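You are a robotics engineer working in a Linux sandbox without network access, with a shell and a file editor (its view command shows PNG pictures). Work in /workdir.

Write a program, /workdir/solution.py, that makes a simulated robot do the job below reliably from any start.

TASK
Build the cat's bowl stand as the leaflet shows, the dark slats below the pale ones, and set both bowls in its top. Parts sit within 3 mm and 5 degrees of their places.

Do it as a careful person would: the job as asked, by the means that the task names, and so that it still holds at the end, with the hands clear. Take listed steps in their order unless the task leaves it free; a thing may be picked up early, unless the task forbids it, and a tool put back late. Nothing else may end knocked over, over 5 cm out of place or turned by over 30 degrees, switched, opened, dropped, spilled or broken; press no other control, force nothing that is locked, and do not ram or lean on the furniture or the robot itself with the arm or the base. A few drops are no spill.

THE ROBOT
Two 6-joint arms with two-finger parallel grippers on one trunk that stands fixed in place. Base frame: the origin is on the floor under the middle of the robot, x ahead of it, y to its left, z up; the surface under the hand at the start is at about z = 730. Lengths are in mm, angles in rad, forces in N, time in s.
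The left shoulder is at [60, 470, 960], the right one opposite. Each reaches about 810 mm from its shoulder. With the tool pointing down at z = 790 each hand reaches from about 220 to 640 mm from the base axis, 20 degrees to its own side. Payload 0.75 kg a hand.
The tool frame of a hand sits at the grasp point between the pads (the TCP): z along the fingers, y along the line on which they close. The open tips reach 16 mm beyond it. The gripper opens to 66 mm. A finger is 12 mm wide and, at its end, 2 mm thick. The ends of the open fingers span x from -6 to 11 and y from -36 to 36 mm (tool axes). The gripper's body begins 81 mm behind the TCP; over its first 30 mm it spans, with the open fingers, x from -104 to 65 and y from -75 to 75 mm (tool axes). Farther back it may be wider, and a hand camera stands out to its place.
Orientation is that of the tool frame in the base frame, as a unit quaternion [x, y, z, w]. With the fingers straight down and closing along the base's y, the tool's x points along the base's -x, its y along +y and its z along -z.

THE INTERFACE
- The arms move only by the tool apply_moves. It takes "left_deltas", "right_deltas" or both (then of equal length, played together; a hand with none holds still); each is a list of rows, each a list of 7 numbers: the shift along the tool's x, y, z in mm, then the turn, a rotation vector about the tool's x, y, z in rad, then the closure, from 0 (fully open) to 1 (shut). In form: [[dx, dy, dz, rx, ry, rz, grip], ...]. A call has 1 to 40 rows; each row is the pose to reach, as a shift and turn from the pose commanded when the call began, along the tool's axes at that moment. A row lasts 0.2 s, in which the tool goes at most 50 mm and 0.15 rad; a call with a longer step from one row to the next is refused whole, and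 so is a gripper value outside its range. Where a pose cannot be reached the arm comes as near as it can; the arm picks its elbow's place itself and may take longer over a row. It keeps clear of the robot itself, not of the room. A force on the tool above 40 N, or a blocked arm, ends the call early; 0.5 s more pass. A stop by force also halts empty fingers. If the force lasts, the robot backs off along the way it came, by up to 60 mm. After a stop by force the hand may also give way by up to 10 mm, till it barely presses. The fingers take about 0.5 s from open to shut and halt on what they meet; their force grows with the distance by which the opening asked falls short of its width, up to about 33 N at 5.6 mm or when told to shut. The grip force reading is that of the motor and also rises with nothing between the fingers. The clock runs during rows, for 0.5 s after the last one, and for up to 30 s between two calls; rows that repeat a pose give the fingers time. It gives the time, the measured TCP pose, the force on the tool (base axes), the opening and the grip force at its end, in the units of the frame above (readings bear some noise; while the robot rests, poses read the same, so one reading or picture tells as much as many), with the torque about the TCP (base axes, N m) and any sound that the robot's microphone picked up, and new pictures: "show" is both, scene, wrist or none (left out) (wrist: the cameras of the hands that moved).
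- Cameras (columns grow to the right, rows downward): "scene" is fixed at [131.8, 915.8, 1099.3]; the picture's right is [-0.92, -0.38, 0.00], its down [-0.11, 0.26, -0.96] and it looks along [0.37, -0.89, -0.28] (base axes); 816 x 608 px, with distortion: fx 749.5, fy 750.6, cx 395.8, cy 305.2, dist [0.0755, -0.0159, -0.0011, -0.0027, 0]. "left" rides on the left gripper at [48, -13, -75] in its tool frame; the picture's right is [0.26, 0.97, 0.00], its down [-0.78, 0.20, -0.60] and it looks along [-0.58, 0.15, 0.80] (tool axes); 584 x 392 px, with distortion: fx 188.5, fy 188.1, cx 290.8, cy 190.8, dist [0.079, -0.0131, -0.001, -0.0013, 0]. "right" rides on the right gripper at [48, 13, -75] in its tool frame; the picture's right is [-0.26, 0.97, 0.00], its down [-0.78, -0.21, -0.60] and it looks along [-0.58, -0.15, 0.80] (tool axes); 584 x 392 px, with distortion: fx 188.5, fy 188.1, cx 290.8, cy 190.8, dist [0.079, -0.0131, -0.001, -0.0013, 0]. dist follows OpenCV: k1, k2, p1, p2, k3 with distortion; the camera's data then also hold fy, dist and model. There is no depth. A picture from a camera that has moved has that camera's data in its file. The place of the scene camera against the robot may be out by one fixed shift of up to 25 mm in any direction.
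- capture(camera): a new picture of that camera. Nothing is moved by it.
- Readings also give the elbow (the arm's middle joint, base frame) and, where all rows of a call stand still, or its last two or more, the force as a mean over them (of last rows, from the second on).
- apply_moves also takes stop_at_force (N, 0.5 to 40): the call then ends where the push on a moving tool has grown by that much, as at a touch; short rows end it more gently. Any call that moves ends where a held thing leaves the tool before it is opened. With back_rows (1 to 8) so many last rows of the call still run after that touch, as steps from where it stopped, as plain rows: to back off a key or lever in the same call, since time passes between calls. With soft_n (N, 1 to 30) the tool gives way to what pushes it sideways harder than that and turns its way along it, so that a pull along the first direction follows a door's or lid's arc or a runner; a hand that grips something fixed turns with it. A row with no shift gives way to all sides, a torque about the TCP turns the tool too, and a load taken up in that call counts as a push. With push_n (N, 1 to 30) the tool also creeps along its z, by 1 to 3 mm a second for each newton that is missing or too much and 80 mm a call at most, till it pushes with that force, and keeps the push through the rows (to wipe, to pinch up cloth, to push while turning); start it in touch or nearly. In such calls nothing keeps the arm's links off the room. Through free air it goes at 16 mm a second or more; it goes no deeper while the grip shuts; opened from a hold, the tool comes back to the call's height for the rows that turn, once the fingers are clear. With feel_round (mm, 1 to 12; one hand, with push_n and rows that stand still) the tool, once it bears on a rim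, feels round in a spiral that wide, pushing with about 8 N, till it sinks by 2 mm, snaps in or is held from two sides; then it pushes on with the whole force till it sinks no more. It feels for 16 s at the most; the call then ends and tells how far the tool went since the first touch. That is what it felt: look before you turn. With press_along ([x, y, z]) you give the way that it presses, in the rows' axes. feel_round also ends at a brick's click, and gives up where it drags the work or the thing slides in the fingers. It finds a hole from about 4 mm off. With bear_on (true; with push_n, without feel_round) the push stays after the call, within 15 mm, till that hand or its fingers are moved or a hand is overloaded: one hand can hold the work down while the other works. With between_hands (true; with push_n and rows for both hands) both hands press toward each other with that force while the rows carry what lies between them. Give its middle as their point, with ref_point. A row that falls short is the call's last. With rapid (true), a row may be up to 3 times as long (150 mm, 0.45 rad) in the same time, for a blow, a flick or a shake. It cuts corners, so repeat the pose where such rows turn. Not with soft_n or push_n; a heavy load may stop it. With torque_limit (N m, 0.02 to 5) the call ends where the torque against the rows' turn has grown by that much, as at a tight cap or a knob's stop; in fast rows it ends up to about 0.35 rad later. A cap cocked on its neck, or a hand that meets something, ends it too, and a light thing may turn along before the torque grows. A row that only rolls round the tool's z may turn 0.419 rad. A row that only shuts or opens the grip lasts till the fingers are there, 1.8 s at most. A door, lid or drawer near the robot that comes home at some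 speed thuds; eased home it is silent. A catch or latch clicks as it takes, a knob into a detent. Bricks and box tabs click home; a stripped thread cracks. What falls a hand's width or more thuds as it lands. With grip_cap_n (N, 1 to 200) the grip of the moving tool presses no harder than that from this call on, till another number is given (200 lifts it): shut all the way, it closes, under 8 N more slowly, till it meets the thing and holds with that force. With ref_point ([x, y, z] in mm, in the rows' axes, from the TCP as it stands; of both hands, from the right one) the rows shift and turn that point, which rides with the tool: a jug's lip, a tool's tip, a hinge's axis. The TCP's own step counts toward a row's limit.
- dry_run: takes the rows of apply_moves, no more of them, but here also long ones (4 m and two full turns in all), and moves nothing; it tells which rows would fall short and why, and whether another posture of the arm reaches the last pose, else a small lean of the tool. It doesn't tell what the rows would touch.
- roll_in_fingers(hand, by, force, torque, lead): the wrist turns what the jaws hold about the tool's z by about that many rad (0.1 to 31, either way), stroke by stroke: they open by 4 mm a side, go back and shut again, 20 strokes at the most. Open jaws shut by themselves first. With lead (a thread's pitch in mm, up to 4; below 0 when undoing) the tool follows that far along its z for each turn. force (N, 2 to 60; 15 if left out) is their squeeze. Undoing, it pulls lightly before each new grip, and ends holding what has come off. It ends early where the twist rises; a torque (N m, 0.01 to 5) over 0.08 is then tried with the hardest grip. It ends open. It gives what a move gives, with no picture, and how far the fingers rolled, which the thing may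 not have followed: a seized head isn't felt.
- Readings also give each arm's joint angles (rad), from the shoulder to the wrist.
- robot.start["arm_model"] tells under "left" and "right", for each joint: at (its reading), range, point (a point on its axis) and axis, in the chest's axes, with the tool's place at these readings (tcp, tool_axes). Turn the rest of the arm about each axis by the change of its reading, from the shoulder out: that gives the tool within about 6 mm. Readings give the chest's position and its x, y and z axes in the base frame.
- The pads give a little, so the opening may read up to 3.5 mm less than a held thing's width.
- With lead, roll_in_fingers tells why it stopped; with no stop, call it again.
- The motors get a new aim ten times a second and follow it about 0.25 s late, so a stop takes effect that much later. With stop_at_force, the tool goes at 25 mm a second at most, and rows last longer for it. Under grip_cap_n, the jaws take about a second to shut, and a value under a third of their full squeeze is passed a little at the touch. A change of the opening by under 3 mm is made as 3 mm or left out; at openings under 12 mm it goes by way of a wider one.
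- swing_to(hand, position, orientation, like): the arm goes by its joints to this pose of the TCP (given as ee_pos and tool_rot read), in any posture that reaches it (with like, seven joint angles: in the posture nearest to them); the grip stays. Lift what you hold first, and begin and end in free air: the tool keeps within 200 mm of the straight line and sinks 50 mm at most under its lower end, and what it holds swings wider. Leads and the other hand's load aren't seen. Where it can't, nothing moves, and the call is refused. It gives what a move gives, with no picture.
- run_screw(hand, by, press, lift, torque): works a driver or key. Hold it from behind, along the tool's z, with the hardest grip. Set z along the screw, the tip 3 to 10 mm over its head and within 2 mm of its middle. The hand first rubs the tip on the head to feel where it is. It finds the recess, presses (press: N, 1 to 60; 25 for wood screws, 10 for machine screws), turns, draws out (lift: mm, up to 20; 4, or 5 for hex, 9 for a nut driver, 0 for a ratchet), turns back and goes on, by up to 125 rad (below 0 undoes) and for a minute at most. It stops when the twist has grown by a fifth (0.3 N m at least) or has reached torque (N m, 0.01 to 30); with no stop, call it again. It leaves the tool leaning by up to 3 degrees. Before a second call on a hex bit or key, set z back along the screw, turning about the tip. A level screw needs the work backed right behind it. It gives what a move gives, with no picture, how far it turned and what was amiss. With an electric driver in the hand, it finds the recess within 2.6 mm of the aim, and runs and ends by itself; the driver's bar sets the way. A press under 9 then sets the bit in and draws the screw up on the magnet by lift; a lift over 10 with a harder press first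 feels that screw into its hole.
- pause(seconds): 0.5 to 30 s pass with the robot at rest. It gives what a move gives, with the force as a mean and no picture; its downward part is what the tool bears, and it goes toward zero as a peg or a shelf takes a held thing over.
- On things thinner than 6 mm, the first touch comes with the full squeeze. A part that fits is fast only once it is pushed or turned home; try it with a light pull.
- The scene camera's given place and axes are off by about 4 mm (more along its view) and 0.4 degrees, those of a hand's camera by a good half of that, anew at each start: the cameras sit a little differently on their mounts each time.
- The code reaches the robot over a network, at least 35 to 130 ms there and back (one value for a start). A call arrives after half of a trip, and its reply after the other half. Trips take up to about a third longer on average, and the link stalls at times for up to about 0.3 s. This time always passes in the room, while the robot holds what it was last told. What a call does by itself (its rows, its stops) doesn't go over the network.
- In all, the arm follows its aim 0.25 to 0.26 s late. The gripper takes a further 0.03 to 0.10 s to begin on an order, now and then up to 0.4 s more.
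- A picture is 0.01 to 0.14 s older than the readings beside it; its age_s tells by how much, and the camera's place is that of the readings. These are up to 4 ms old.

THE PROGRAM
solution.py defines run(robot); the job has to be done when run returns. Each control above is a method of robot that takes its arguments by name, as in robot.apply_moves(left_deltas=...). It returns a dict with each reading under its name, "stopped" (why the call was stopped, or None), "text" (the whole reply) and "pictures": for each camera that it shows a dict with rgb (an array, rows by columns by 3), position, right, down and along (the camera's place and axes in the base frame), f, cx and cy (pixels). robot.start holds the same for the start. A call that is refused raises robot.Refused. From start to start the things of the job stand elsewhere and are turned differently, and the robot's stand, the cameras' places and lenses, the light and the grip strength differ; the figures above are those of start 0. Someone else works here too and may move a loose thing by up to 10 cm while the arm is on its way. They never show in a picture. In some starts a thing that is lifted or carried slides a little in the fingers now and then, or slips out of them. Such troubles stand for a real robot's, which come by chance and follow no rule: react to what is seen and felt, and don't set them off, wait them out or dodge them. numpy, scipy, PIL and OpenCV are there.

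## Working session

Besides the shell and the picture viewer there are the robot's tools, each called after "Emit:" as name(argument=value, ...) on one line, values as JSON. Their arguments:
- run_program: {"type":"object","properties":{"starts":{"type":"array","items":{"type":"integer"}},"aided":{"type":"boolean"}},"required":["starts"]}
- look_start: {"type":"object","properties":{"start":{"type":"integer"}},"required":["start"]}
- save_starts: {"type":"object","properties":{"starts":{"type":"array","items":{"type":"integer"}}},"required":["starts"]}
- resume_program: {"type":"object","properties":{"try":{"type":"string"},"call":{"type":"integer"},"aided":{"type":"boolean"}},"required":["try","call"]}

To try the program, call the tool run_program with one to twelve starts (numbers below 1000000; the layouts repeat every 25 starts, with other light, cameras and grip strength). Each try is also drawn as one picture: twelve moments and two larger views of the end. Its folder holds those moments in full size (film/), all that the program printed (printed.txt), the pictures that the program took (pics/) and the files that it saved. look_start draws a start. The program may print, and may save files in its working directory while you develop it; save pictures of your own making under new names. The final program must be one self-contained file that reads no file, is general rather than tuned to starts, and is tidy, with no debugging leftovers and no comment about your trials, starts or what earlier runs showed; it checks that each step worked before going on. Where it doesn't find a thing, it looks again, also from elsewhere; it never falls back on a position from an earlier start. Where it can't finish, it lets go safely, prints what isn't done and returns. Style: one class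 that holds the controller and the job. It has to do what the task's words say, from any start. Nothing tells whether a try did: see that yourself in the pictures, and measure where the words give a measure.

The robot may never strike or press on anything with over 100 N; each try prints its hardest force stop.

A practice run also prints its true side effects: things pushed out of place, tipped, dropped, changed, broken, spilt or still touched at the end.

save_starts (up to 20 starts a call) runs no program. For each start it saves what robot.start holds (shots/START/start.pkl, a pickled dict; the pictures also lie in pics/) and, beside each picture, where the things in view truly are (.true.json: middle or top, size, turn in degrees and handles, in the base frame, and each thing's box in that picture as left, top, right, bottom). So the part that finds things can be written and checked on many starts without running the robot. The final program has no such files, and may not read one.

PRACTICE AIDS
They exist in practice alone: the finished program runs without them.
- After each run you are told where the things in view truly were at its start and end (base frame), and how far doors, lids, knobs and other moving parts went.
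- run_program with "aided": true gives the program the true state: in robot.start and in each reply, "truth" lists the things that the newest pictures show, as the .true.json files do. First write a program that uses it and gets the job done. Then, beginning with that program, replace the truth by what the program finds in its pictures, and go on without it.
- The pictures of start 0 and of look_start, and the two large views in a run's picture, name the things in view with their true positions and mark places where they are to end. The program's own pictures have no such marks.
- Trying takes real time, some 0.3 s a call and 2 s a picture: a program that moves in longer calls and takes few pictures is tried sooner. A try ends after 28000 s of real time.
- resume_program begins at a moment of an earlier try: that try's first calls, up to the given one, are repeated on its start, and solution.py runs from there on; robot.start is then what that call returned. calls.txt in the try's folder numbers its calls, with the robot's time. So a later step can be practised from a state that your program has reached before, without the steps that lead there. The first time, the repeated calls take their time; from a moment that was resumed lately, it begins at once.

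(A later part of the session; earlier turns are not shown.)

```bash
cd /workdir/dev; cat geo.py vis.py
```

```text
import numpy as np
from scipy.spatial.transform import Rotation

# ---------------------------------------------------------------- rigid motions

EX, EY, EZ = np.eye(3)
rad = np.radians


def unit(v):
    v = np.asarray(v, float)
    return v / np.maximum(np.linalg.norm(v, axis=-1, keepdims=True), 1e-12)


def turn(vector):
    """Rotation matrices of rotation vectors."""
    vector = np.asarray(vector, float)
    return Rotation.from_rotvec(vector.reshape(-1, 3)).as_matrix().reshape(vector.shape + (3,))


def turn_of(matrix):
    """Rotation vectors of rotation matrices (or of poses)."""
    matrix = np.asarray(matrix)[..., :3, :3]
    return Rotation.from_matrix(matrix.reshape(-1, 3, 3)).as_rotvec().reshape(matrix.shape[:-1])


def pose(place=(0, 0, 0), axes=np.eye(3)):
    """4 x 4 poses from places and rotation matrices."""
    place, axes = np.asarray(place, float), np.asarray(axes, float)
    out = np.zeros(np.broadcast_shapes(place.shape[:-1], axes.shape[:-2]) + (4, 4))
    out[..., :3, :3], out[..., :3, 3], out[..., 3, 3] = axes, place, 1.0
    return out


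def spin(axis, angle):
    """Poses that only turn about an axis through the origin."""
    return pose(axes=turn(np.multiply.outer(angle, axis)))


def inverse(T):
    back = np.swapaxes(T[..., :3, :3], -1, -2)
    return pose(-(back @ T[..., :3, 3:])[..., 0], back)


def carry(T, points):
    """Points (n, 3) of a frame, in the frame that the pose T is given in."""
    return points @ np.swapaxes(T[..., :3, :3], -1, -2) + T[..., None, :3, 3]


def nudge(T, step):
    """T shifted by step[:3] and turned about its own origin by step[3:], both in outer axes."""
    step = np.asarray(step, float)
    return pose(T[..., :3, 3] + step[..., :3], turn(step[..., 3:]) @ T[..., :3, :3])


def gap(A, B):
    """The step that nudges B onto A."""
    return np.concatenate([A[..., :3, 3] - B[..., :3, 3],
                           turn_of(A[..., :3, :3] @ np.swapaxes(B[..., :3, :3], -1, -2))], -1)


def shifted(T, shift):
    return pose(T[..., :3, 3] + shift, T[..., :3, :3])


def among(item, items):
    return any(item is other for other in items)


def skew(v):
    return np.cross(np.eye(3), v)


# ---------------------------------------------------------------- arm kinematics
# Joints: waist, shoulder, elbow, forearm roll, wrist pitch, wrist roll. With all
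# six at zero the arm points straight up.

JOINT_AXES = np.array([EZ, EY, EY, EZ, EY, EZ])


def link_poses(arm, q):
    """Poses of the six joints' frames and of the tool, (..., 7, 4, 4)."""
    q = np.asarray(q, float)
    lengths = [0, 0, arm.upper, 0, arm.fore, 0]
    T, out = pose(arm.shoulder), []
    for j in range(6):
        T = T @ pose(lengths[j] * EZ) @ spin(JOINT_AXES[j], q[..., j])
        out.append(T)
    return np.stack(out + [T @ pose(arm.tool * EZ)], -3)


def tool_pose(arm, q):
    return link_poses(arm, q)[..., 6, :, :]


def jacobian(arm, q):
    """Shift and turn of the tool for each joint's turn, (..., 6, 6)."""
    links = link_poses(arm, q)
    axes = (links[..., :6, :3, :3] @ JOINT_AXES[..., None])[..., 0]
    lever = links[..., 6:, :3, 3] - links[..., :6, :3, 3]
    return np.swapaxes(np.concatenate([np.cross(axes, lever), axes], -1), -1, -2)


def joints_for(arm, T, least_bend=0.0):
    """Elbow-up joint angles for tool poses, and the wrist's distance from the shoulder."""
    wrist = T[..., :3, 3] - arm.tool * T[..., :3, 2] - arm.shoulder
    span = np.linalg.norm(wrist, axis=-1)
    waist = np.arctan2(wrist[..., 1], wrist[..., 0])
    elbow = np.arccos(np.clip((span ** 2 - arm.upper ** 2 - arm.fore ** 2) / (2 * arm.upper * arm.fore),
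                              -1, np.cos(least_bend)))
    shoulder = np.arccos(wrist[..., 2] / span) - np.arctan2(arm.fore * np.sin(elbow),
                                                            arm.upper + arm.fore * np.cos(elbow))
    W = inverse(spin(EZ, waist) @ spin(EY, shoulder + elbow)) @ T
    return np.stack([waist, shoulder, elbow, np.arctan2(W[..., 1, 2], W[..., 0, 2]),
                     np.arccos(np.clip(W[..., 2, 2], -1, 1)),
                     np.arctan2(W[..., 2, 1], -W[..., 2, 0])], -1), span


def tool_at(place, heading=0.0, lean=0.0):
    """Tool pointing down, then leaned toward the heading; its camera trails behind."""
    return pose(place) @ spin(EZ, heading) @ spin(EY, np.pi - np.asarray(lean))
from types import SimpleNamespace as Record
import cv2
from scipy.spatial import cKDTree
from geo import *

# ---------------------------------------------------------------- shapes
# A shape has boxes (what it hides), hulls (what it may touch) and edges (what a camera sees
# of it). An edge is a row of its two ends and the outward normals of the faces that meet at it.


def box(x, y, z):
    return np.array([x, y, z], float).T


def outline_edges(corners, z, side=1):
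    """Edges round a level face that looks up (side 1) or down; a hole runs clockwise."""
    a = np.column_stack([corners, np.full(len(corners), z)])
    b = np.roll(a, -1, 0)
    return np.stack([a, b, np.tile(side * EZ, (len(a), 1)), unit(np.cross(b - a, EZ))], 1)


def upright_edges(corners, low, high):
    ring = outline_edges(corners, low)
    return np.stack([ring[:, 0], ring[:, 0] + (high - low) * EZ, ring[:, 3], np.roll(ring[:, 3], 1, 0)], 1)


def prism_edges(corners, low, high):
    return np.concatenate([outline_edges(corners, high), outline_edges(corners, low, -1),
                           upright_edges(corners, low, high)])


def rectangle(x, y, at=(0, 0)):
    return np.array([[x, y], [-x, y], [-x, -y], [x, -y]]) + at


def circle(radius, at=(0, 0), count=48):
    angle = np.arange(count) * 2 * np.pi / count
    return radius * np.column_stack([np.cos(angle), np.sin(angle)]) + at


def box_points(span, spacing=1e3):
    """Points on the faces of a box; its corners, if they may lie far apart."""
    grid = np.stack(np.meshgrid(*[np.linspace(a, b, int((b - a) / spacing) + 2) for a, b in span.T]), -1).reshape(-1, 3)
    return grid[(grid[:, None] == span).any((1, 2))]


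def make_shape(name, kind, boxes, edges, hulls=None, bevel=0.0):
    pieces, lines = [], []
    for line, (a, b, first, second) in enumerate(np.concatenate(edges) if edges else ()):
        cuts = np.linspace(a, b, int(np.ceil(np.linalg.norm(b - a) / 32)) + 1)
        pieces += [(p, q, first, second) for p, q in zip(cuts, cuts[1:])]
        lines += [line] * (len(cuts) - 1)
    boxes = np.array(boxes)
    return Record(name=name, kind=kind, bevel=bevel, boxes=boxes, edges=np.array(pieces), lines=np.array(lines),
                  hulls=hulls or [box_points(b) for b in boxes],
                  bounds=np.array([boxes[:, 0].min(0), boxes[:, 1].max(0)]),
                  points=np.vstack(hulls or [box_points(b, 14) for b in boxes]))


def board_shape(name, kind, x, y, z, holes=(), bevel=0.0):
    """A slab about its middle, with half sizes x, y, z and holes in its upper face."""
    return make_shape(name, kind, [box((-x, x), (-y, y), (-z, z))],
                      [prism_edges(rectangle(x, y), -z, z)] + [outline_edges(h[::-1], z) for h in holes], bevel=bevel)


def leg_shape(half=14.0, tenon=8.0, groove=4.6, body=32.0, end=47.0, chamfer=2.4):
    """Upright about its middle, with the grooves in its +x and +y faces."""
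    section = np.array([(half, half), (groove, half), (groove, tenon), (-groove, tenon), (-groove, half),
                        (-half, half), (-half, -half), (half, -half), (half, -groove), (tenon, -groove),
                        (tenon, groove), (half, groove)])
    square, tip, length = rectangle(tenon, tenon), rectangle(tenon - chamfer, tenon - chamfer), (-body, body)
    edges = prism_edges(section, -body, body)
    flush = np.isclose(np.abs(edges[:, :2, :2]).max((1, 2)), tenon) & (edges[:, 0, 2] == edges[:, 1, 2])
    return make_shape('leg', 'orange',
                      [box((-half, tenon), (-half, tenon), length), box((tenon, half), (-half, -groove), length),
                       box((-half, -groove), (tenon, half), length), box((groove, half), (groove, half), length),
                       box((-tenon, tenon), (-tenon, tenon), (chamfer - end, end - chamfer)),
                       box((chamfer - tenon, tenon - chamfer), (chamfer - tenon, tenon - chamfer), (-end, end))],
                      [edges[~flush], upright_edges(square, body, end - chamfer), upright_edges(square, chamfer - end, -body),
                       outline_edges(square, end - chamfer), outline_edges(square, chamfer - end, -1),
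                       outline_edges(tip, end), outline_edges(tip, -end, -1)],
                      [box_points(box((-half, half), (-half, half), (z, z + 8))) for z in np.arange(-body, body, 8)] +
                      [box_points(box((-tenon, tenon), (-tenon, tenon), z)) for z in ((-end, -body), (body, end))])


def bowl_shape(outer=57.3, inner=47.8, bead=1.4, base=39.0, height=39.0):
    """About the middle of its flange, round which a bead runs."""
    return make_shape('bowl', 'steel',
                      [box((-x, x), (-y, y), (-height, -1)) for x, y in ((base, 18), (18, base), (31, 31))],
                      [outline_edges(circle(outer), bead), outline_edges(circle(inner)[::-1], 0)],
                      [np.vstack([outline_edges(circle(outer), bead)[:, 0], outline_edges(circle(base), -height)[:, 0]])])


def solid(*boxes):
    """A shape that only hides and hinders."""
    return make_shape('link', 'plain', [box(*b) for b in boxes], [])


def thing(shape, place):
    return Record(shape=shape, pose=place, seat=None)


# The kit, in mm. The long sides of plinth, top, rack, slats and panels run along their y.
CORNERS = rectangle(60.0, 140.0)
BOWL_HOLES = np.array([(0, -66.0), (0, 66.0)])
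RACK_HOLES = np.array([(0, y) for y in (-108.0, -36.0, 36.0, 108.0)])
PLINTH = board_shape('plinth', 'pale', 80, 160, 10, [rectangle(8.4, 8.4, at) for at in CORNERS])
TOP = board_shape('top', 'pale', 80, 160, 8,
                  [rectangle(8.7, 8.7, at) for at in CORNERS] + [circle(52.8, at) for at in BOWL_HOLES])
RACK = board_shape('rack', 'pale', 20, 135, 8, [rectangle(9.2, 9.2, at) for at in RACK_HOLES])
LEG = leg_shape()
PALE_SLAT = board_shape('pale slat', 'pale', 4, 130.5, 16, bevel=1.2)
DARK_SLAT = board_shape('dark slat', 'dark', 4, 130.5, 16, bevel=1.5)
PANEL = board_shape('end panel', 'pale', 4, 50.5, 31.5, bevel=1.2)
BOWL = bowl_shape()
KIT = ((PLINTH, 1), (RACK, 1), (TOP, 1), (LEG, 4), (DARK_SLAT, 2), (PALE_SLAT, 2), (PANEL, 2), (BOWL, 2))
# How each may rest: the height of its upper face, its attitude, and how far its place and turn may be off.
UPRIGHT = np.eye(4)
RESTS = {'plinth': [(23, UPRIGHT, (4, 4, 0.5), (0.2, 0.2, 2))],
         'rack': [(16, UPRIGHT, (4, 4, 1), (0.3, 0.3, 2))],
         'top': [(34, UPRIGHT, (4, 4, 2), (1, 1, 2))],
         'pale slat': [(31, UPRIGHT, (2.5, 10, 1.5), (0.7, 1.5, 1.5))],
         'dark slat': [(31, UPRIGHT, (2.5, 10, 1.5), (0.7, 1.5, 1.5))],
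         'end panel': [(62, UPRIGHT, (2.5, 5, 1.5), (1, 2, 3))],
         'bowl': [(40.5, UPRIGHT, (6, 6, 5), (10, 10, 0.1))]}


def resting_doubt(body):
    """How far a body that was found may be off, given that it rests on something."""
    if body.shape is LEG:
        return spread(3, 5)
    return spread(*RESTS[body.shape.name][0][2:], body.pose)


def doubt_of(body, distance):
    """The covariance of a body whose corners may be off by about this distance."""
    half = np.ptp(body.shape.points, axis=0) / 2
    return spread(distance, np.degrees(distance / np.maximum(np.sqrt(half @ half - half ** 2), 35)), body.pose)


def overlap(first, second):
    """Whether two bodies would fill the same space."""
    for a, b in ((first, second), (second, first)):
        inner = carry(inverse(b.pose) @ a.pose, a.shape.points * 0.7 + a.shape.bounds.mean(0) * 0.3)[:, None]
        if ((inner > b.shape.boxes[:, 0]) & (inner < b.shape.boxes[:, 1])).all(2).any(1).mean() > 0.1:
            return True
    return False


# ---------------------------------------------------------------- cameras

def camera_pose(picture):
    axes = np.column_stack([picture['right'], picture['down'], picture['along']])
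    return pose(picture['position'], Rotation.from_matrix(axes).as_matrix())


def project(view, points):
    """Pixels of points given in the camera's frame; far outside for what it cannot see."""
    k1, k2, p1, p2, k3 = view.dist
    depth = np.maximum(points[..., 2], 1.0)
    x, y = points[..., 0] / depth, points[..., 1] / depth
    r2 = x * x + y * y
    gain = 1 + r2 * (k1 + r2 * (k2 + r2 * k3))
    u = view.f[0] * (x * gain + 2 * p1 * x * y + p2 * (r2 + 2 * x * x)) + view.centre[0]
    v = view.f[1] * (y * gain + 2 * p2 * x * y + p1 * (r2 + 2 * y * y)) + view.centre[1]
    hidden = (r2 > view.field) | (points[..., 2] < 5)
    return np.stack([np.where(hidden, -1e3, u), np.where(hidden, -1e3, v)], -1)


def pixels(view, points):
    """Pixels of points given in the world."""
    camera = view.pose @ view.mount
    return project(view, (points - camera[:3, 3]) @ camera[:3, :3])


def sample(image, at):
    """Interpolated values at pixels (..., 2); zero outside the picture."""
    flat = at.reshape(-1, 2).astype(np.float32)
    padded = np.concatenate([flat, np.zeros((-len(flat) % 1024, 2), np.float32)]).reshape(-1, 1024, 2)
    if not len(flat):
        return np.zeros(at.shape[:-1] + image.shape[2:], image.dtype)
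    values = cv2.remap(image, padded, None, cv2.INTER_LINEAR)
    return values.reshape((-1,) + image.shape[2:])[:len(flat)].reshape(at.shape[:-1] + image.shape[2:])


def make_view(picture, place, mount=np.eye(4)):
    rgb = np.asarray(picture['rgb'], np.float32)
    f, centre = (picture['f'], picture.get('fy', picture['f'])), (picture['cx'], picture['cy'])
    free = np.zeros(rgb.shape[:2], np.float32)
    free[3:-3, 3:-3] = 1
    return Record(rgb=rgb, f=f, centre=centre, dist=np.asarray(picture.get('dist', np.zeros(5)), float),
                  field=1.15 * (centre[0] ** 2 + centre[1] ** 2) / f[0] ** 2, pose=place, mount=mount, free=free,
                  robot=[])


def blocked(eye, points, bodies, margin=0.35):
    """Which points are hidden from the eye by the bodies' boxes (shrunk by the margin)."""
    hidden = np.zeros(len(points), bool)
    for body in bodies:
        back = inverse(body.pose)
        start = carry(back, eye[None])[0]
        way = carry(back, points) - start
        way = 1 / np.where(np.abs(way) < 1e-6, 1e-6, way)
        rows = np.flatnonzero(~hidden)
        for k, boxes in enumerate((body.shape.bounds[None], body.shape.boxes)):
            low = (boxes[:, None, 0] + margin - start) * way[rows]
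            high = (boxes[:, None, 1] - margin - start) * way[rows]
            enter, leave = np.minimum(low, high).max(2), np.maximum(low, high).min(2)
            rows = rows[((enter < leave) & (enter < 1) & (leave > 0)).any(0)]
            if not len(rows):
                break
        hidden[rows] = True
    return hidden


# ---------------------------------------------------------------- edges in a picture
< truncated lines 338-516 >
...                             cv2.DIST_L2, 3), 255).astype(np.uint8) for k in range(16)])
    return view.distances


def match(view, local, points, outward, signed, width):
    """How near points lie to the picture's edges, for many poses (local: body in camera).

    outward is a step from each point along its edge, with the face on its left in the
    picture. Returns a closeness from 0 to 1 and whether the point is in the picture.
    """
    distances = edge_distances(view)
    local = local.astype(np.float32)
    at = project(view, carry(local, points.astype(np.float32)))
    way = project(view, carry(local, (points + outward).astype(np.float32))) - at
    bins = np.round(np.arctan2(-way[..., 0], way[..., 1]) * 8 / np.pi).astype(int) % 16
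    u = np.clip(at[..., 0] + 0.5, 0, view.free.shape[1] - 1).astype(int)
    v = np.clip(at[..., 1] + 0.5, 0, view.free.shape[0] - 1).astype(int)
    distance = np.minimum(distances[bins, v, u], np.where(signed, 255, distances[bins ^ 8, v, u]))
    seen = view.free[v, u] > 0
    return seen / (1 + (distance / np.float32(4 * width)) ** 2), seen


def template(view, body, blockers=(), most=160):
    """The body's visible edge points, as match takes them."""
    found = edge_points(view, body, blockers)
    rows = np.unique(np.linspace(0, len(found.at) - 1, min(most, len(found.at))).astype(int))
    points, ends = found.points[rows], body.shape.edges[found.row[rows]]
    along = 0.5 * unit(ends[:, 1] - ends[:, 0])
    way = pixels(view, carry(body.pose, points + along)) - found.at[rows]
    along *= np.sign(np.sum(way[:, ::-1] * (1, -1) * found.across[rows], 1))[:, None]
    return points, along, found.lit[rows] & (body.shape.kind == 'pale')


def anneal(score, covariance, widths, count=600):
    """The step with the best score(steps, width), by sampling ever nearer to the best ones."""
    random = np.random.default_rng(0)
    information = np.linalg.pinv(covariance)
    best = random.multivariate_normal(np.zeros(len(covariance)), covariance, count, method='eigh')
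    best[0] = 0
    for width in widths:
        scatter = np.cov(best.T) * 0.4 + covariance * 1e-4
        steps = np.vstack([best, best[random.integers(len(best), size=count)] +
                           random.multivariate_normal(np.zeros(len(covariance)), scatter, count, method='eigh')])
        scores = score(steps, width) - 0.5 * np.einsum('ni,ij,nj->n', steps, information, steps)
        best = steps[np.argsort(-scores)[:count // 15]]
    return best[0]


def aim(view, bodies, covariance, widths=(8, 6, 5, 4, 3, 2.5, 2, 1.5)):
    """Roughly find the pose of a view, near where it is believed to be, from known bodies."""
    parts = [(body, template(view, body, bodies, 120)) for body in bodies]
    points = np.vstack([carry(body.pose, part[0]) for body, part in parts])
    along = np.vstack([part[1] @ body.pose[:3, :3].T for body, part in parts])
    signed = np.concatenate([part[2] for _, part in parts])

    def score(steps, width):
        near, seen = match(view, inverse(nudge(view.pose, steps) @ view.mount), points, along, signed, width)
        return np.sum(near + 0.35 * ~seen, 1)

    if len(points):
        view.pose = nudge(view.pose, anneal(score, covariance, widths))


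def sweep(views, shape, height, area, yaws, count, cell=2.5, width=2.0, attitude=np.eye(4)):
    """The likeliest poses of a shape that rests with its upper face level at this height, best first."""
    xs, ys = np.arange(*area[0], cell), np.arange(*area[1], cell)
    grid = np.stack(np.meshgrid(xs, ys, [height], indexing='ij'), -1).reshape(-1, 3).astype(np.float32)
    near, seen = np.zeros((16, len(grid)), np.float32), np.zeros(len(grid), np.float32)
    for view in views:
        at = pixels(view, grid)
        rows = np.flatnonzero(sample(view.free, at) > 0.99)
        at = at[rows]
        dx, dy = (pixels(view, grid[rows] + way) - at for way in (EX, EY))
        u, v = np.round(at).astype(int).T
        sharp = np.minimum(np.sqrt(np.abs(dx[:, 0] * dy[:, 1] - dx[:, 1] * dy[:, 0])), 1)
        for k in range(16):
            way = np.cos(k * np.pi / 8) * dx + np.sin(k * np.pi / 8) * dy
            bins = np.round(np.arctan2(way[:, 0], -way[:, 1]) * 8 / np.pi).astype(int) % 16
            distance = edge_distances(view)[bins, v, u]
            if shape.kind != 'pale':
                distance = np.minimum(distance, edge_distances(view)[bins ^ 8, v, u])
            near[k, rows] += sharp / (1 + (distance / (4 * width)) ** 2)
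        seen[rows] += sharp
    pad = int(np.linalg.norm(shape.bounds[1]) / cell) + 2
    near = np.pad((near / (seen + 0.2)).reshape(16, len(xs), len(ys)), ((0, 0), (pad, pad), (pad, pad)))
    edges = carry(attitude, shape.edges)
    level = edges[:, :2, 2].max()
    edges = edges[(edges[:, :2, 2] > level - 2).all(1)]
    edges[:, :2] = np.where(np.einsum('ni,ni->n', np.cross(edges[:, 1] - edges[:, 0], EZ), edges[:, 2] + edges[:, 3])
                            [:, None, None] > 0, edges[:, :2], edges[:, 1::-1])
    along = edges[:, 1] - edges[:, 0]
    points = np.vstack([edges[:, 0] + share * along for share in (0.25, 0.75)])
    along = np.vstack([along, along])
    weights = np.sqrt(np.linalg.norm(along, axis=1))
    best, best_yaw = np.zeros((len(xs), len(ys)), np.float32), np.zeros((len(xs), len(ys)))
    for yaw in yaws:
        cells = np.round(carry(spin(EZ, yaw), points)[:, :2] / cell).astype(int) + pad
        bins = np.round((np.arctan2(along[:, 1], along[:, 0]) + yaw) * 8 / np.pi).astype(int) % 16
        total = np.zeros_like(best)
        for (i, j), k, weight in zip(cells, bins, (weights / weights.sum()).astype(np.float32)):
            total += weight * near[k, i:i + len(xs), j:j + len(ys)]
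        best_yaw[total > best] = yaw
        best = np.maximum(best, total)
    peaks = np.argwhere(best >= cv2.dilate(best, np.ones((9, 9), np.uint8)))
    peaks = peaks[np.argsort(-best[tuple(peaks.T)])[:count]]
    return [pose([xs[i], ys[j], height - level]) @ spin(EZ, best_yaw[i, j]) @ attitude for i, j in peaks]


def seek(views, body, covariance, blockers=(), widths=(5, 4, 3, 2.5, 2, 1.5), count=400):
    """Roughly move a body, within the covariance, to where the views show its edges."""
    parts = [(view, template(view, body, blockers, 90)) for view in views]

    def score(steps, width):
        poses, total = nudge(body.pose, steps), np.zeros(len(steps))
        for view, part in parts:
            if len(part[0]):
                near, seen = match(view, inverse(view.pose @ view.mount) @ poses, *part, width)
                total += np.sum(near + 0.35 * ~seen, 1)
        return total

    body.pose = nudge(body.pose, anneal(score, covariance, widths, count))


def best_views(views, body, count, blockers=()):
    """The views that show most of the body."""
    shown = np.array([len(edge_points(view, body, blockers).at) for view in views])
    return [views[k] for k in np.argsort(-shown)[:count] if shown[k] > 0.15 * shown.max()]


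def face_colour(views, body, blockers=()):
    """The median colour of a slab's upper face."""
    local = np.stack(np.meshgrid(*[np.linspace(-0.6, 0.6, 5)] * 3), -1).reshape(-1, 3)
    up = np.argmax(np.abs(body.pose[2, :3]))
    local[:, up] = np.sign(body.pose[2, up])
    points, colours = carry(body.pose, local * body.shape.bounds[1]), [np.zeros((1, 3))]
    for view in views:
        at = pixels(view, points)
        hidden = blocked((view.pose @ view.mount)[:3, 3], points, [b for b in blockers if b is not body] + view.robot)
        colours.append(sample(view.rgb, at)[(sample(view.free, at) > 0.99) & ~hidden])
    return np.median(np.vstack(colours), 0)


def orange(view):
    """Where the picture has the colour of the legs' wood."""
    if not hasattr(view, 'orange'):
        red, green, blue = np.log(cv2.GaussianBlur(view.rgb, (0, 0), 0.7) + 8).transpose(2, 0, 1)
        view.orange = (np.clip((red - green - 0.2) / 0.1, 0, 1) * np.clip((green - blue - 0.2) / 0.1, 0, 1)).astype(np.float32)
    return view.orange


def orange_rods(views, area, floor, count, blockers=(), cell=5.0):
    """Poses, with z along the rod, where the views agree on something orange of a leg's size."""
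    low = np.array([area[0][0], area[1][0], floor + 1])
    size = (np.array([area[0][1], area[1][1], floor + 125]) - low) // cell
    grid = (np.stack(np.indices(size.astype(int)), -1) * cell + low).astype(np.float32)
    votes, seen = np.zeros((2,) + grid.shape[:3], np.float32)
    sights = []
    for view in views:
        at = pixels(view, grid)
        free = sample(view.free, at) > 0.99
        sights.append((view, free, sample(orange(view), at) * free))
        votes += sights[-1][2]
    maybe = votes > 1.2
    for view, free, vote in sights:
        hidden = blocked((view.pose @ view.mount)[:3, 3], grid[maybe], list(blockers) + view.robot)
        seen[maybe] += np.where(hidden, vote[maybe], free[maybe])
    filled = np.clip((votes / (seen + 0.3) - 0.45) / 0.35, 0, 1) * maybe
    tilts = [(0, 0)] + [(tilt, heading) for tilt in (50, 64, 77, 90) for heading in range(0, 360 - 180 * (tilt == 90), 15)]
    turns = np.array([spin(EZ, rad(heading)) @ spin(EY, rad(tilt)) for tilt, heading in tilts])
    core = np.array([(*at, z) for z in np.linspace(-28, 28, 5) for at in circle(9, count=6)] + [(0, 0, -40), (0, 0, 40)] * 3)
    shell = np.array([(*at, z) for z in (-25, 0, 25) for at in circle(26, count=6)] + [(0, 0, -58), (0, 0, 58)] * 2)

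    def share(centres, points):
        cells = np.round((centres[:, None, None] + carry(turns, points) - low) / cell).astype(int)
        inside = ((cells >= 0) & (cells < size)).all(-1)
        return (filled[tuple(np.moveaxis(cells * inside[..., None], -1, 0))] * inside).mean(-1)

    def take_out(place):
        local = carry(inverse(place), grid)
        filled[(np.hypot(local[..., 0], local[..., 1]) < 24) & (np.abs(local[..., 2]) < 52)] = 0

    for body in blockers:
        if body.shape is LEG:
            take_out(body.pose)
    rods = []
    for _ in range(count):
        dense = uniform_filter(filled, 3)
        centres = grid[dense > max(0.75 * dense.max(), 0.25)]
        centres = centres[::len(centres) // 1200 + 1]
        if len(centres):
            score = share(centres, core) - 0.5 * share(centres, shell)
            i, k = np.unravel_index(np.argmax(score), score.shape)
            rods.append(shifted(turns[k], centres[i]))
            take_out(rods[-1])
    return rods


def agreement(body):
    """The share of the body's visible edges that the last fit found in the pictures."""
    tried, agreed = body.support.sum(0)
    return agreed / (tried + 3)


def merit(body):
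    """How much the pictures spoke for the body's pose in the last fit."""
    tried, agreed = body.support.sum(0)
    return agreed - 0.5 * tried


# ---------------------------------------------------------------- the gripper
# Sections of a finger: z, then its span in x and (outward from the pad) in y.

FINGER = np.array([(16, -3, 10, 0, 3), (-42, -19, 22, 5, 21), (-49, -21, 30, 6, 25), (-56, -23, 31, 7, 28),
                   (-61, -17, 23, 7, 27), (-81, -17, 23, 7, 27)], float)


def mask_fingers(view, opening, margin=2.0):
    """Mark the pixels that the hand's own fingers may cover as not free."""
    height, width = view.free.shape
    matrix = np.array([[view.f[0], 0, view.centre[0]], [0, view.f[1], view.centre[1]], [0, 0, 1]])
    grid = np.stack(np.meshgrid(np.arange(0, width + 8, 8.0), np.arange(0, height + 8, 8.0)), -1)
    rays = cv2.undistortPoints(grid.reshape(-1, 1, 2), matrix, view.dist).reshape(grid.shape).astype(np.float32)
    rays = sample(rays, np.stack(np.meshgrid(np.arange(width), np.arange(height)), -1) / 8)
    canvas = np.ones((1000, 1000), np.float32)
    for side in (-1, 1):
        for pair in zip(FINGER, FINGER[1:]):
            corners = np.array([(x, side * (opening / 2 + y), z + margin * (z > 0))
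                                for z, x0, x1, y0, y1 in pair
                                for x in (x0 - margin, x1 + margin) for y in (y0 - margin, y1 + margin)])
            local = carry(inverse(view.mount), corners)
            flat = local[:, :2] / np.maximum(local[:, 2:], 4) * 200 + 500
            cv2.fillConvexPoly(canvas, cv2.convexHull(np.round(flat).astype(np.int32)), 0)
    view.free *= sample(canvas, rays * 200 + 500) > 0.99


# Rail, the box on one side, the hand camera on the other, and the housing up to the wrist.
PALM = solid(((-28, 34), (-75, 75), (-111, -81)), ((-104, -28), (-28, 28), (-140, -81)),
             ((34, 65), (-27, 27), (-100, -66)), ((-32, 42), (-45, 45), (-225, -111)))
LINK = solid(((-45, 45), (-45, 45), (-30, 330)))
COLUMN = solid(((-90, 90), (-90, 90), (-300, 20)))


def hand_points(opening):
    """Points all over the hand, in the tool's frame."""
    points = [PALM.points]
    for z in np.concatenate([np.arange(16, -12, -4), np.arange(-12, -81, -7)]):
        x0, x1, y0, y1 = (np.interp(-z, -FINGER[:, 0], FINGER[:, k]) for k in range(1, 5))
        points += [[(x, side * (opening / 2 + y), z)] for side in (-1, 1)
                   for x in np.linspace(x0, x1, int((x1 - x0) / 9) + 2) for y in np.linspace(y0, y1, int((y1 - y0) / 9) + 2)]
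    return np.vstack(points)


def finger_shape(opening):
    """Both fingers as stacks of boxes."""
    boxes = []
    cuts = np.array([16, 8, 0, -12, -26, -42, -81])
    for high, low in zip(cuts, cuts[1:]):
        x0, x1, y0, y1 = (np.interp(-max(low + 2, -56), -FINGER[:, 0], FINGER[:, k]) for k in range(1, 5))
        boxes += [((x0, x1), sorted(side * (opening / 2 + np.array([y0 / 2, y1]))), (low, high)) for side in (-1, 1)]
    return solid(*boxes)


# ---------------------------------------------------------------- room to move
# A relief holds, for each square millimetre of the bench, the height of what stands there.

RELIEF_CORNER, RELIEF_SIZE = np.array([0, -800]), (1000, 1700)


def relief(things, ground, margin):
    """The things drawn over the ground's relief, all widened by the margin."""
    heights = np.zeros(RELIEF_SIZE, np.float32)
    hulls = [carry(item.pose, hull) for item in things for hull in item.shape.hulls]
    for hull in sorted(hulls, key=lambda hull: hull[:, 2].max()):
        outline = cv2.convexHull(np.round(16 * (hull[:, :2] - RELIEF_CORNER))[:, ::-1].astype(np.int32))
        cv2.fillConvexPoly(heights, outline, hull[:, 2].max(), cv2.LINE_8, 4)
    kernel = cv2.getStructuringElement(cv2.MORPH_ELLIPSE if margin < 6 else cv2.MORPH_RECT, (2 * margin + 1,) * 2)
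    return cv2.dilate(np.maximum(heights, ground), kernel)


def headroom(heights, poses, points):
    """For each pose, how far the lowest of its points stays above the relief."""
    world = carry(poses.astype(np.float32), points.astype(np.float32))
    i, j = (np.clip(world[..., k] - RELIEF_CORNER[k] + 0.5, 0, RELIEF_SIZE[k] - 1).astype(int) for k in (0, 1))
    return (world[..., 2] - heights[i, j]).min(-1)
```

```bash
cd /workdir/dev; sed -n 214,400p vis.py
```

```text
# ---------------------------------------------------------------- edges in a picture

def edge_points(view, body, blockers=(), spacing=5.0):
    """Points on the body's visible edges, with the way across the edge in the picture."""
    camera = view.pose @ view.mount
    local = inverse(camera) @ body.pose
    eye = inverse(local)[:3, 3]
    edges = body.shape.edges
    facing = np.einsum('nij,nj->ni', edges[:, 2:], unit(eye - edges[:, 0])) > 0
    dull = facing.all(1) & ((edges[:, 2:] @ body.pose[2, :3]).max(1) < 0.6) & (body.shape.bevel > 0)
    rows = np.flatnonzero(facing.any(1) & ~dull)
    ends = project(view, carry(local, edges[rows, :2].reshape(-1, 3))).reshape(-1, 2, 2)
    length = np.where(ends.min((1, 2)) > -900, np.linalg.norm(ends[:, 1] - ends[:, 0], axis=1), 0)
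    count = np.where(length > 2.5, np.maximum(np.round(length / spacing), 1), 0).astype(int)
    piece = np.repeat(np.arange(len(rows)), count)
    share = (np.arange(len(piece)) - np.repeat(np.cumsum(count) - count, count) + 0.5) / count[piece]
    row = rows[piece]
    along = edges[row, 1] - edges[row, 0]
    points = edges[row, 0] + share[:, None] * along
    at = project(view, carry(local, points))
    keep = sample(view.free, at) > 0.99
    keep[keep] = ~blocked(camera[:3, 3], carry(body.pose, points[keep]),
                          [body] + [b for b in blockers if b is not body] + view.robot)
    row, points, at, along, piece = row[keep], points[keep], at[keep], unit(along[keep]), piece[keep]
    if body.shape.bevel:
        # Of a bevel one sees the border that stands out farther or, within the outline, the lower one.
        first, second = edges[row, 2], edges[row, 3]
        side = np.cross(along, points - eye)
        share = np.abs(np.sum(first * side, 1)) > np.abs(np.sum(second * side, 1))
        share = np.where(facing[row].all(1), (second - first) @ body.pose[2, :3] > 0, share)[:, None] * 1.0
        points = points - body.shape.bevel * (share * second + (1 - share) * first)
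        at = project(view, carry(local, points))
    tangent = unit(project(view, carry(local, points + 0.05 * along)) - at)
    across = tangent[:, ::-1] * (1, -1)
    # The way across points out of the face that is seen; of two, out of the upper one.
    up = edges[row, 2:] @ body.pose[2, :3]
    which = np.argmax(facing[row] * (2 + up), 1)
    face, other = edges[row, 2 + which], edges[row, 3 - which]
    outward = other - face * np.sum(other * face, 1, keepdims=True)
    across *= np.where(np.sum((project(view, carry(local, points + 0.05 * outward)) - at) * across, 1) < 0, -1, 1)[:, None]
    scale = np.linalg.norm(np.sum((project(view, carry(local, points + 0.01 * np.eye(3)[:, None])) - at) * across, -1), axis=0)
    return Record(points=points, at=at, across=across, rim=~facing[row].all(1), row=row, scale=np.minimum(100 * scale, 8),
                  zoom=np.clip(100 * scale / 1.5, 1, 3),
                  lit=up[np.arange(len(row)), which] > 0.8, size=(length / np.maximum(count, 1))[piece])


def warmth(rgb):
    """Near 0.5 on the legs' orange wood, 0.2 on pale wood and 0 on grey."""
    return (rgb[..., 0] - 0.5 * (rgb[..., 1] + rgb[..., 2])) / (rgb[..., 0] + 25.0)


def find_steps(view, body, found, reach):
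    """Add to each edge point the colour steps across it: how far off, and how strong."""
    offsets = np.arange(-reach - 2, reach + 2.1, 0.5)
    tangent = found.across[:, ::-1] * (1, -1) * np.minimum(found.size / 4, 1.4)[:, None]
    line = found.at[:, None] + offsets[:, None] * (found.across * found.zoom[:, None])[:, None]
    profile = sample(view.rgb, line[:, :, None] + np.array([-1, 0, 1])[:, None] * tangent[:, None, None]).mean(2)
    free = sample(view.free, line) > 0.99
    slope = np.zeros_like(profile)
    slope[:, 2:-2] = (profile[:, 4:] + profile[:, 3:-1] - profile[:, 1:-3] - profile[:, :-4]) / 3
    size = np.linalg.norm(slope, axis=2)
    before, here, after = size[:, 3:-5], size[:, 4:-4], size[:, 5:-3]
    inner, outer = profile[:, :-8], profile[:, 8:]
    strength = here / (0.12 * np.maximum(inner, outer).max(2) + 6)
    peak = (here > before) & (here >= after) & free[:, :-8] & free[:, 8:] & (strength > 0.3)
    if body.shape.kind == 'pale':
        peak &= ~found.lit[:, None] | (slope[:, 4:-4].sum(2) < 0)
    if body.shape.kind == 'orange':
        peak &= (warmth(inner) > 0.2) & (found.rim[:, None] | (warmth(outer) > 0.2))
    strength = np.where(peak, np.tanh(strength / 1.5), 0)
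    offset = offsets[4:-4] + 0.25 * (before - after) / np.minimum(before - 2 * here + after, -1e-6)
    best = np.argsort(-strength / (1 + np.abs(offsets[4:-4]) / reach), 1)[:, :4]
    found.offset = np.where(np.take_along_axis(peak, best, 1), np.take_along_axis(offset, best, 1), 0)
    found.strength = np.take_along_axis(strength, best, 1)
    return found


def crowded(found):
    """Edge points with another, parallel edge too near to be told apart."""
    out = np.zeros(len(found.at), bool)
    i, j = cKDTree(found.at).query_pairs(4.5, output_type='ndarray').T
    apart = np.abs(np.sum((found.at[i] - found.at[j]) * found.across[i], 1))
    near = (np.abs(np.sum(found.across[i] * found.across[j], 1)) > 0.9) & (apart < 2.0) & (apart > 0.4) & \
        (found.row[i] != found.row[j])
    out[i[near]] = out[j[near]] = True
    return out


def spread(shift, angle, place=np.eye(4)):
    """Covariance of a pose known to about shift (mm) and angle (degrees) along the axes of place."""
    axes = np.kron(np.eye(2), place[:3, :3])
    return axes @ np.diag(np.concatenate([np.broadcast_to(shift, 3), rad(np.broadcast_to(angle, 3))]) ** 2) @ axes.T


def leverage(lever):
    """The step of a pose that hangs by the lever from a point, for each step of that point."""
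    slope = np.eye(6)
    slope[:3, 3:] = -skew(lever)
    return slope


def belief(items, doubt):
    """What is known of some views or bodies before a fit: they are where they now stand, within a covariance."""
    return Record(items=items, poses=np.array([item.pose for item in items]), doubt=doubt)


def fit(views, bodies, beliefs, blockers=(), ties=(), reaches=(6, 3, 2)):
    """Move the items of the beliefs until the bodies' edges lie on the pictures' edges.

    A tie (view, body, pose, covariance) draws a body to a pose in that view's frame. Leaves in each belief
    the doubt that is left, and in each body its support: per view, the points tried and those that agree.
    """
    loose = [item for known in beliefs for item in known.items]
    slot = {id(item): slice(6 * k, 6 * k + 6) for k, item in enumerate(loose)}
    firmness = block_diag(np.zeros((0, 0)), *[np.linalg.inv(known.doubt) for known in beliefs])
    blockers = list(bodies) + [b for b in blockers if not among(b, bodies)]
    for reach in reaches:
        pairs = [(view, body, edge_points(view, body, blockers)) for view in views for body in bodies]
        pairs = [(view, body, find_steps(view, body, found, reach)) for view, body, found in pairs if len(found.at)]
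        for view, body, found in pairs:
            found.weight = np.where(crowded(found), 0.2, 1.0) * np.minimum(found.size / 5, 1) * \
                np.where(found.rim | (body.shape.bevel == 0), 1.0, 0.4)
        for width in np.maximum(reach * np.array([0.6, 0.45, 0.3, 0.22, 0.22]), 0.5):
            normal = firmness.copy()
            pull = firmness @ np.ravel([gap(place, item.pose) for known in beliefs
                                        for place, item in zip(known.poses, known.items)])

            def add(parts, weight, error):
                parts = [(slot[id(item)], slope) for item, slope in parts if id(item) in slot]
                for rows, slope in parts:
                    weighted = slope.T * weight if weight.ndim == 1 else slope.T @ weight
                    pull[rows] += weighted @ error
                    for columns, other in parts:
                        normal[rows, columns] += weighted @ other

            for view, body, held, doubt in ties:
                back = np.kron(np.eye(2), view.pose[:3, :3].T)
                lever = leverage(body.pose[:3, 3] - view.pose[:3, 3])
                add([(body, back), (view, -back @ lever)], np.linalg.inv(doubt), gap(held, inverse(view.pose) @ body.pose))
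            for view, body, found in pairs:
                world = carry(body.pose, found.points)
                moved = np.sum((pixels(view, world + np.vstack([np.zeros(3), 0.01 * np.eye(3)])[:, None]) - found.at)
                               * found.across, -1) / found.zoom
                slope = np.clip((moved[1:] - moved[0]).T / 0.01, -20, 20)
                errors = found.offset - moved[0][:, None]
                belief = found.strength * np.exp(-0.5 * (errors / width) ** 2)
                total = belief.sum(1)
                found.error = (belief * errors).sum(1) / np.maximum(total, 1e-9)
                found.agree = total / (total + 0.25)
                found.slopes = [(body, np.hstack([slope, np.cross(world - body.pose[:3, 3], slope)])),
                                (view, -np.hstack([slope, np.cross(world - view.pose[:3, 3], slope)]))]
                # The points of one edge share an error, so together they count for no more than that allows.
                weight, line = found.weight * found.agree / width ** 2, body.shape.lines[found.row]
                shared = (0.25 ** 2 + (found.scale * (0.22 + 0.2 * body.shape.bevel)) ** 2) / found.zoom ** 2
                add(found.slopes, weight / (1 + np.bincount(line, weight * shared)[line]), found.error)
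            step = np.linalg.solve(normal, pull)
            for item in loose:
                item.pose = nudge(item.pose, step[slot[id(item)]])
    for body in bodies:
        body.support = np.zeros((len(views), 2))
    for view, body, found in pairs:
        body.support[[view is other for other in views]] = found.weight.sum(), found.weight @ np.minimum(found.agree / 0.65, 1)
    left = np.linalg.inv(normal)
    for known in beliefs:
        rows = slice(slot[id(known.items[0])].start, slot[id(known.items[-1])].stop)
        known.left = left[rows, rows]


# ---------------------------------------------------------------- searching

def edge_distances(view):
    """For 16 ways from bright to dark, each pixel's distance to the nearest such edge."""
    if not hasattr(view, 'distances'):
        smooth = np.sqrt(cv2.GaussianBlur(view.rgb, (0, 0), 0.8) + 10) * 16
        dx, dy = (cv2.Sobel(smooth, cv2.CV_32F, *order) for order in ((1, 0), (0, 1)))
        edge = (cv2.Canny(dx.astype(np.int16), dy.astype(np.int16), 30, 55, L2gradient=True) > 0) & (view.free > 0)
        way = np.arctan2(-dy.sum(2), -dx.sum(2)) * 8 / np.pi
        view.distances = np.stack([
            np.minimum(4 * cv2.distanceTransform((~(edge & (np.abs((way - k + 8) % 16 - 8) < 1))).astype(np.uint8),
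                                                 cv2.DIST_L2, 3), 255).astype(np.uint8) for k in range(16)])
    return view.distances


def match(view, local, points, outward, signed, width):
    """How near points lie to the picture's edges, for many poses (local: body in camera).
```

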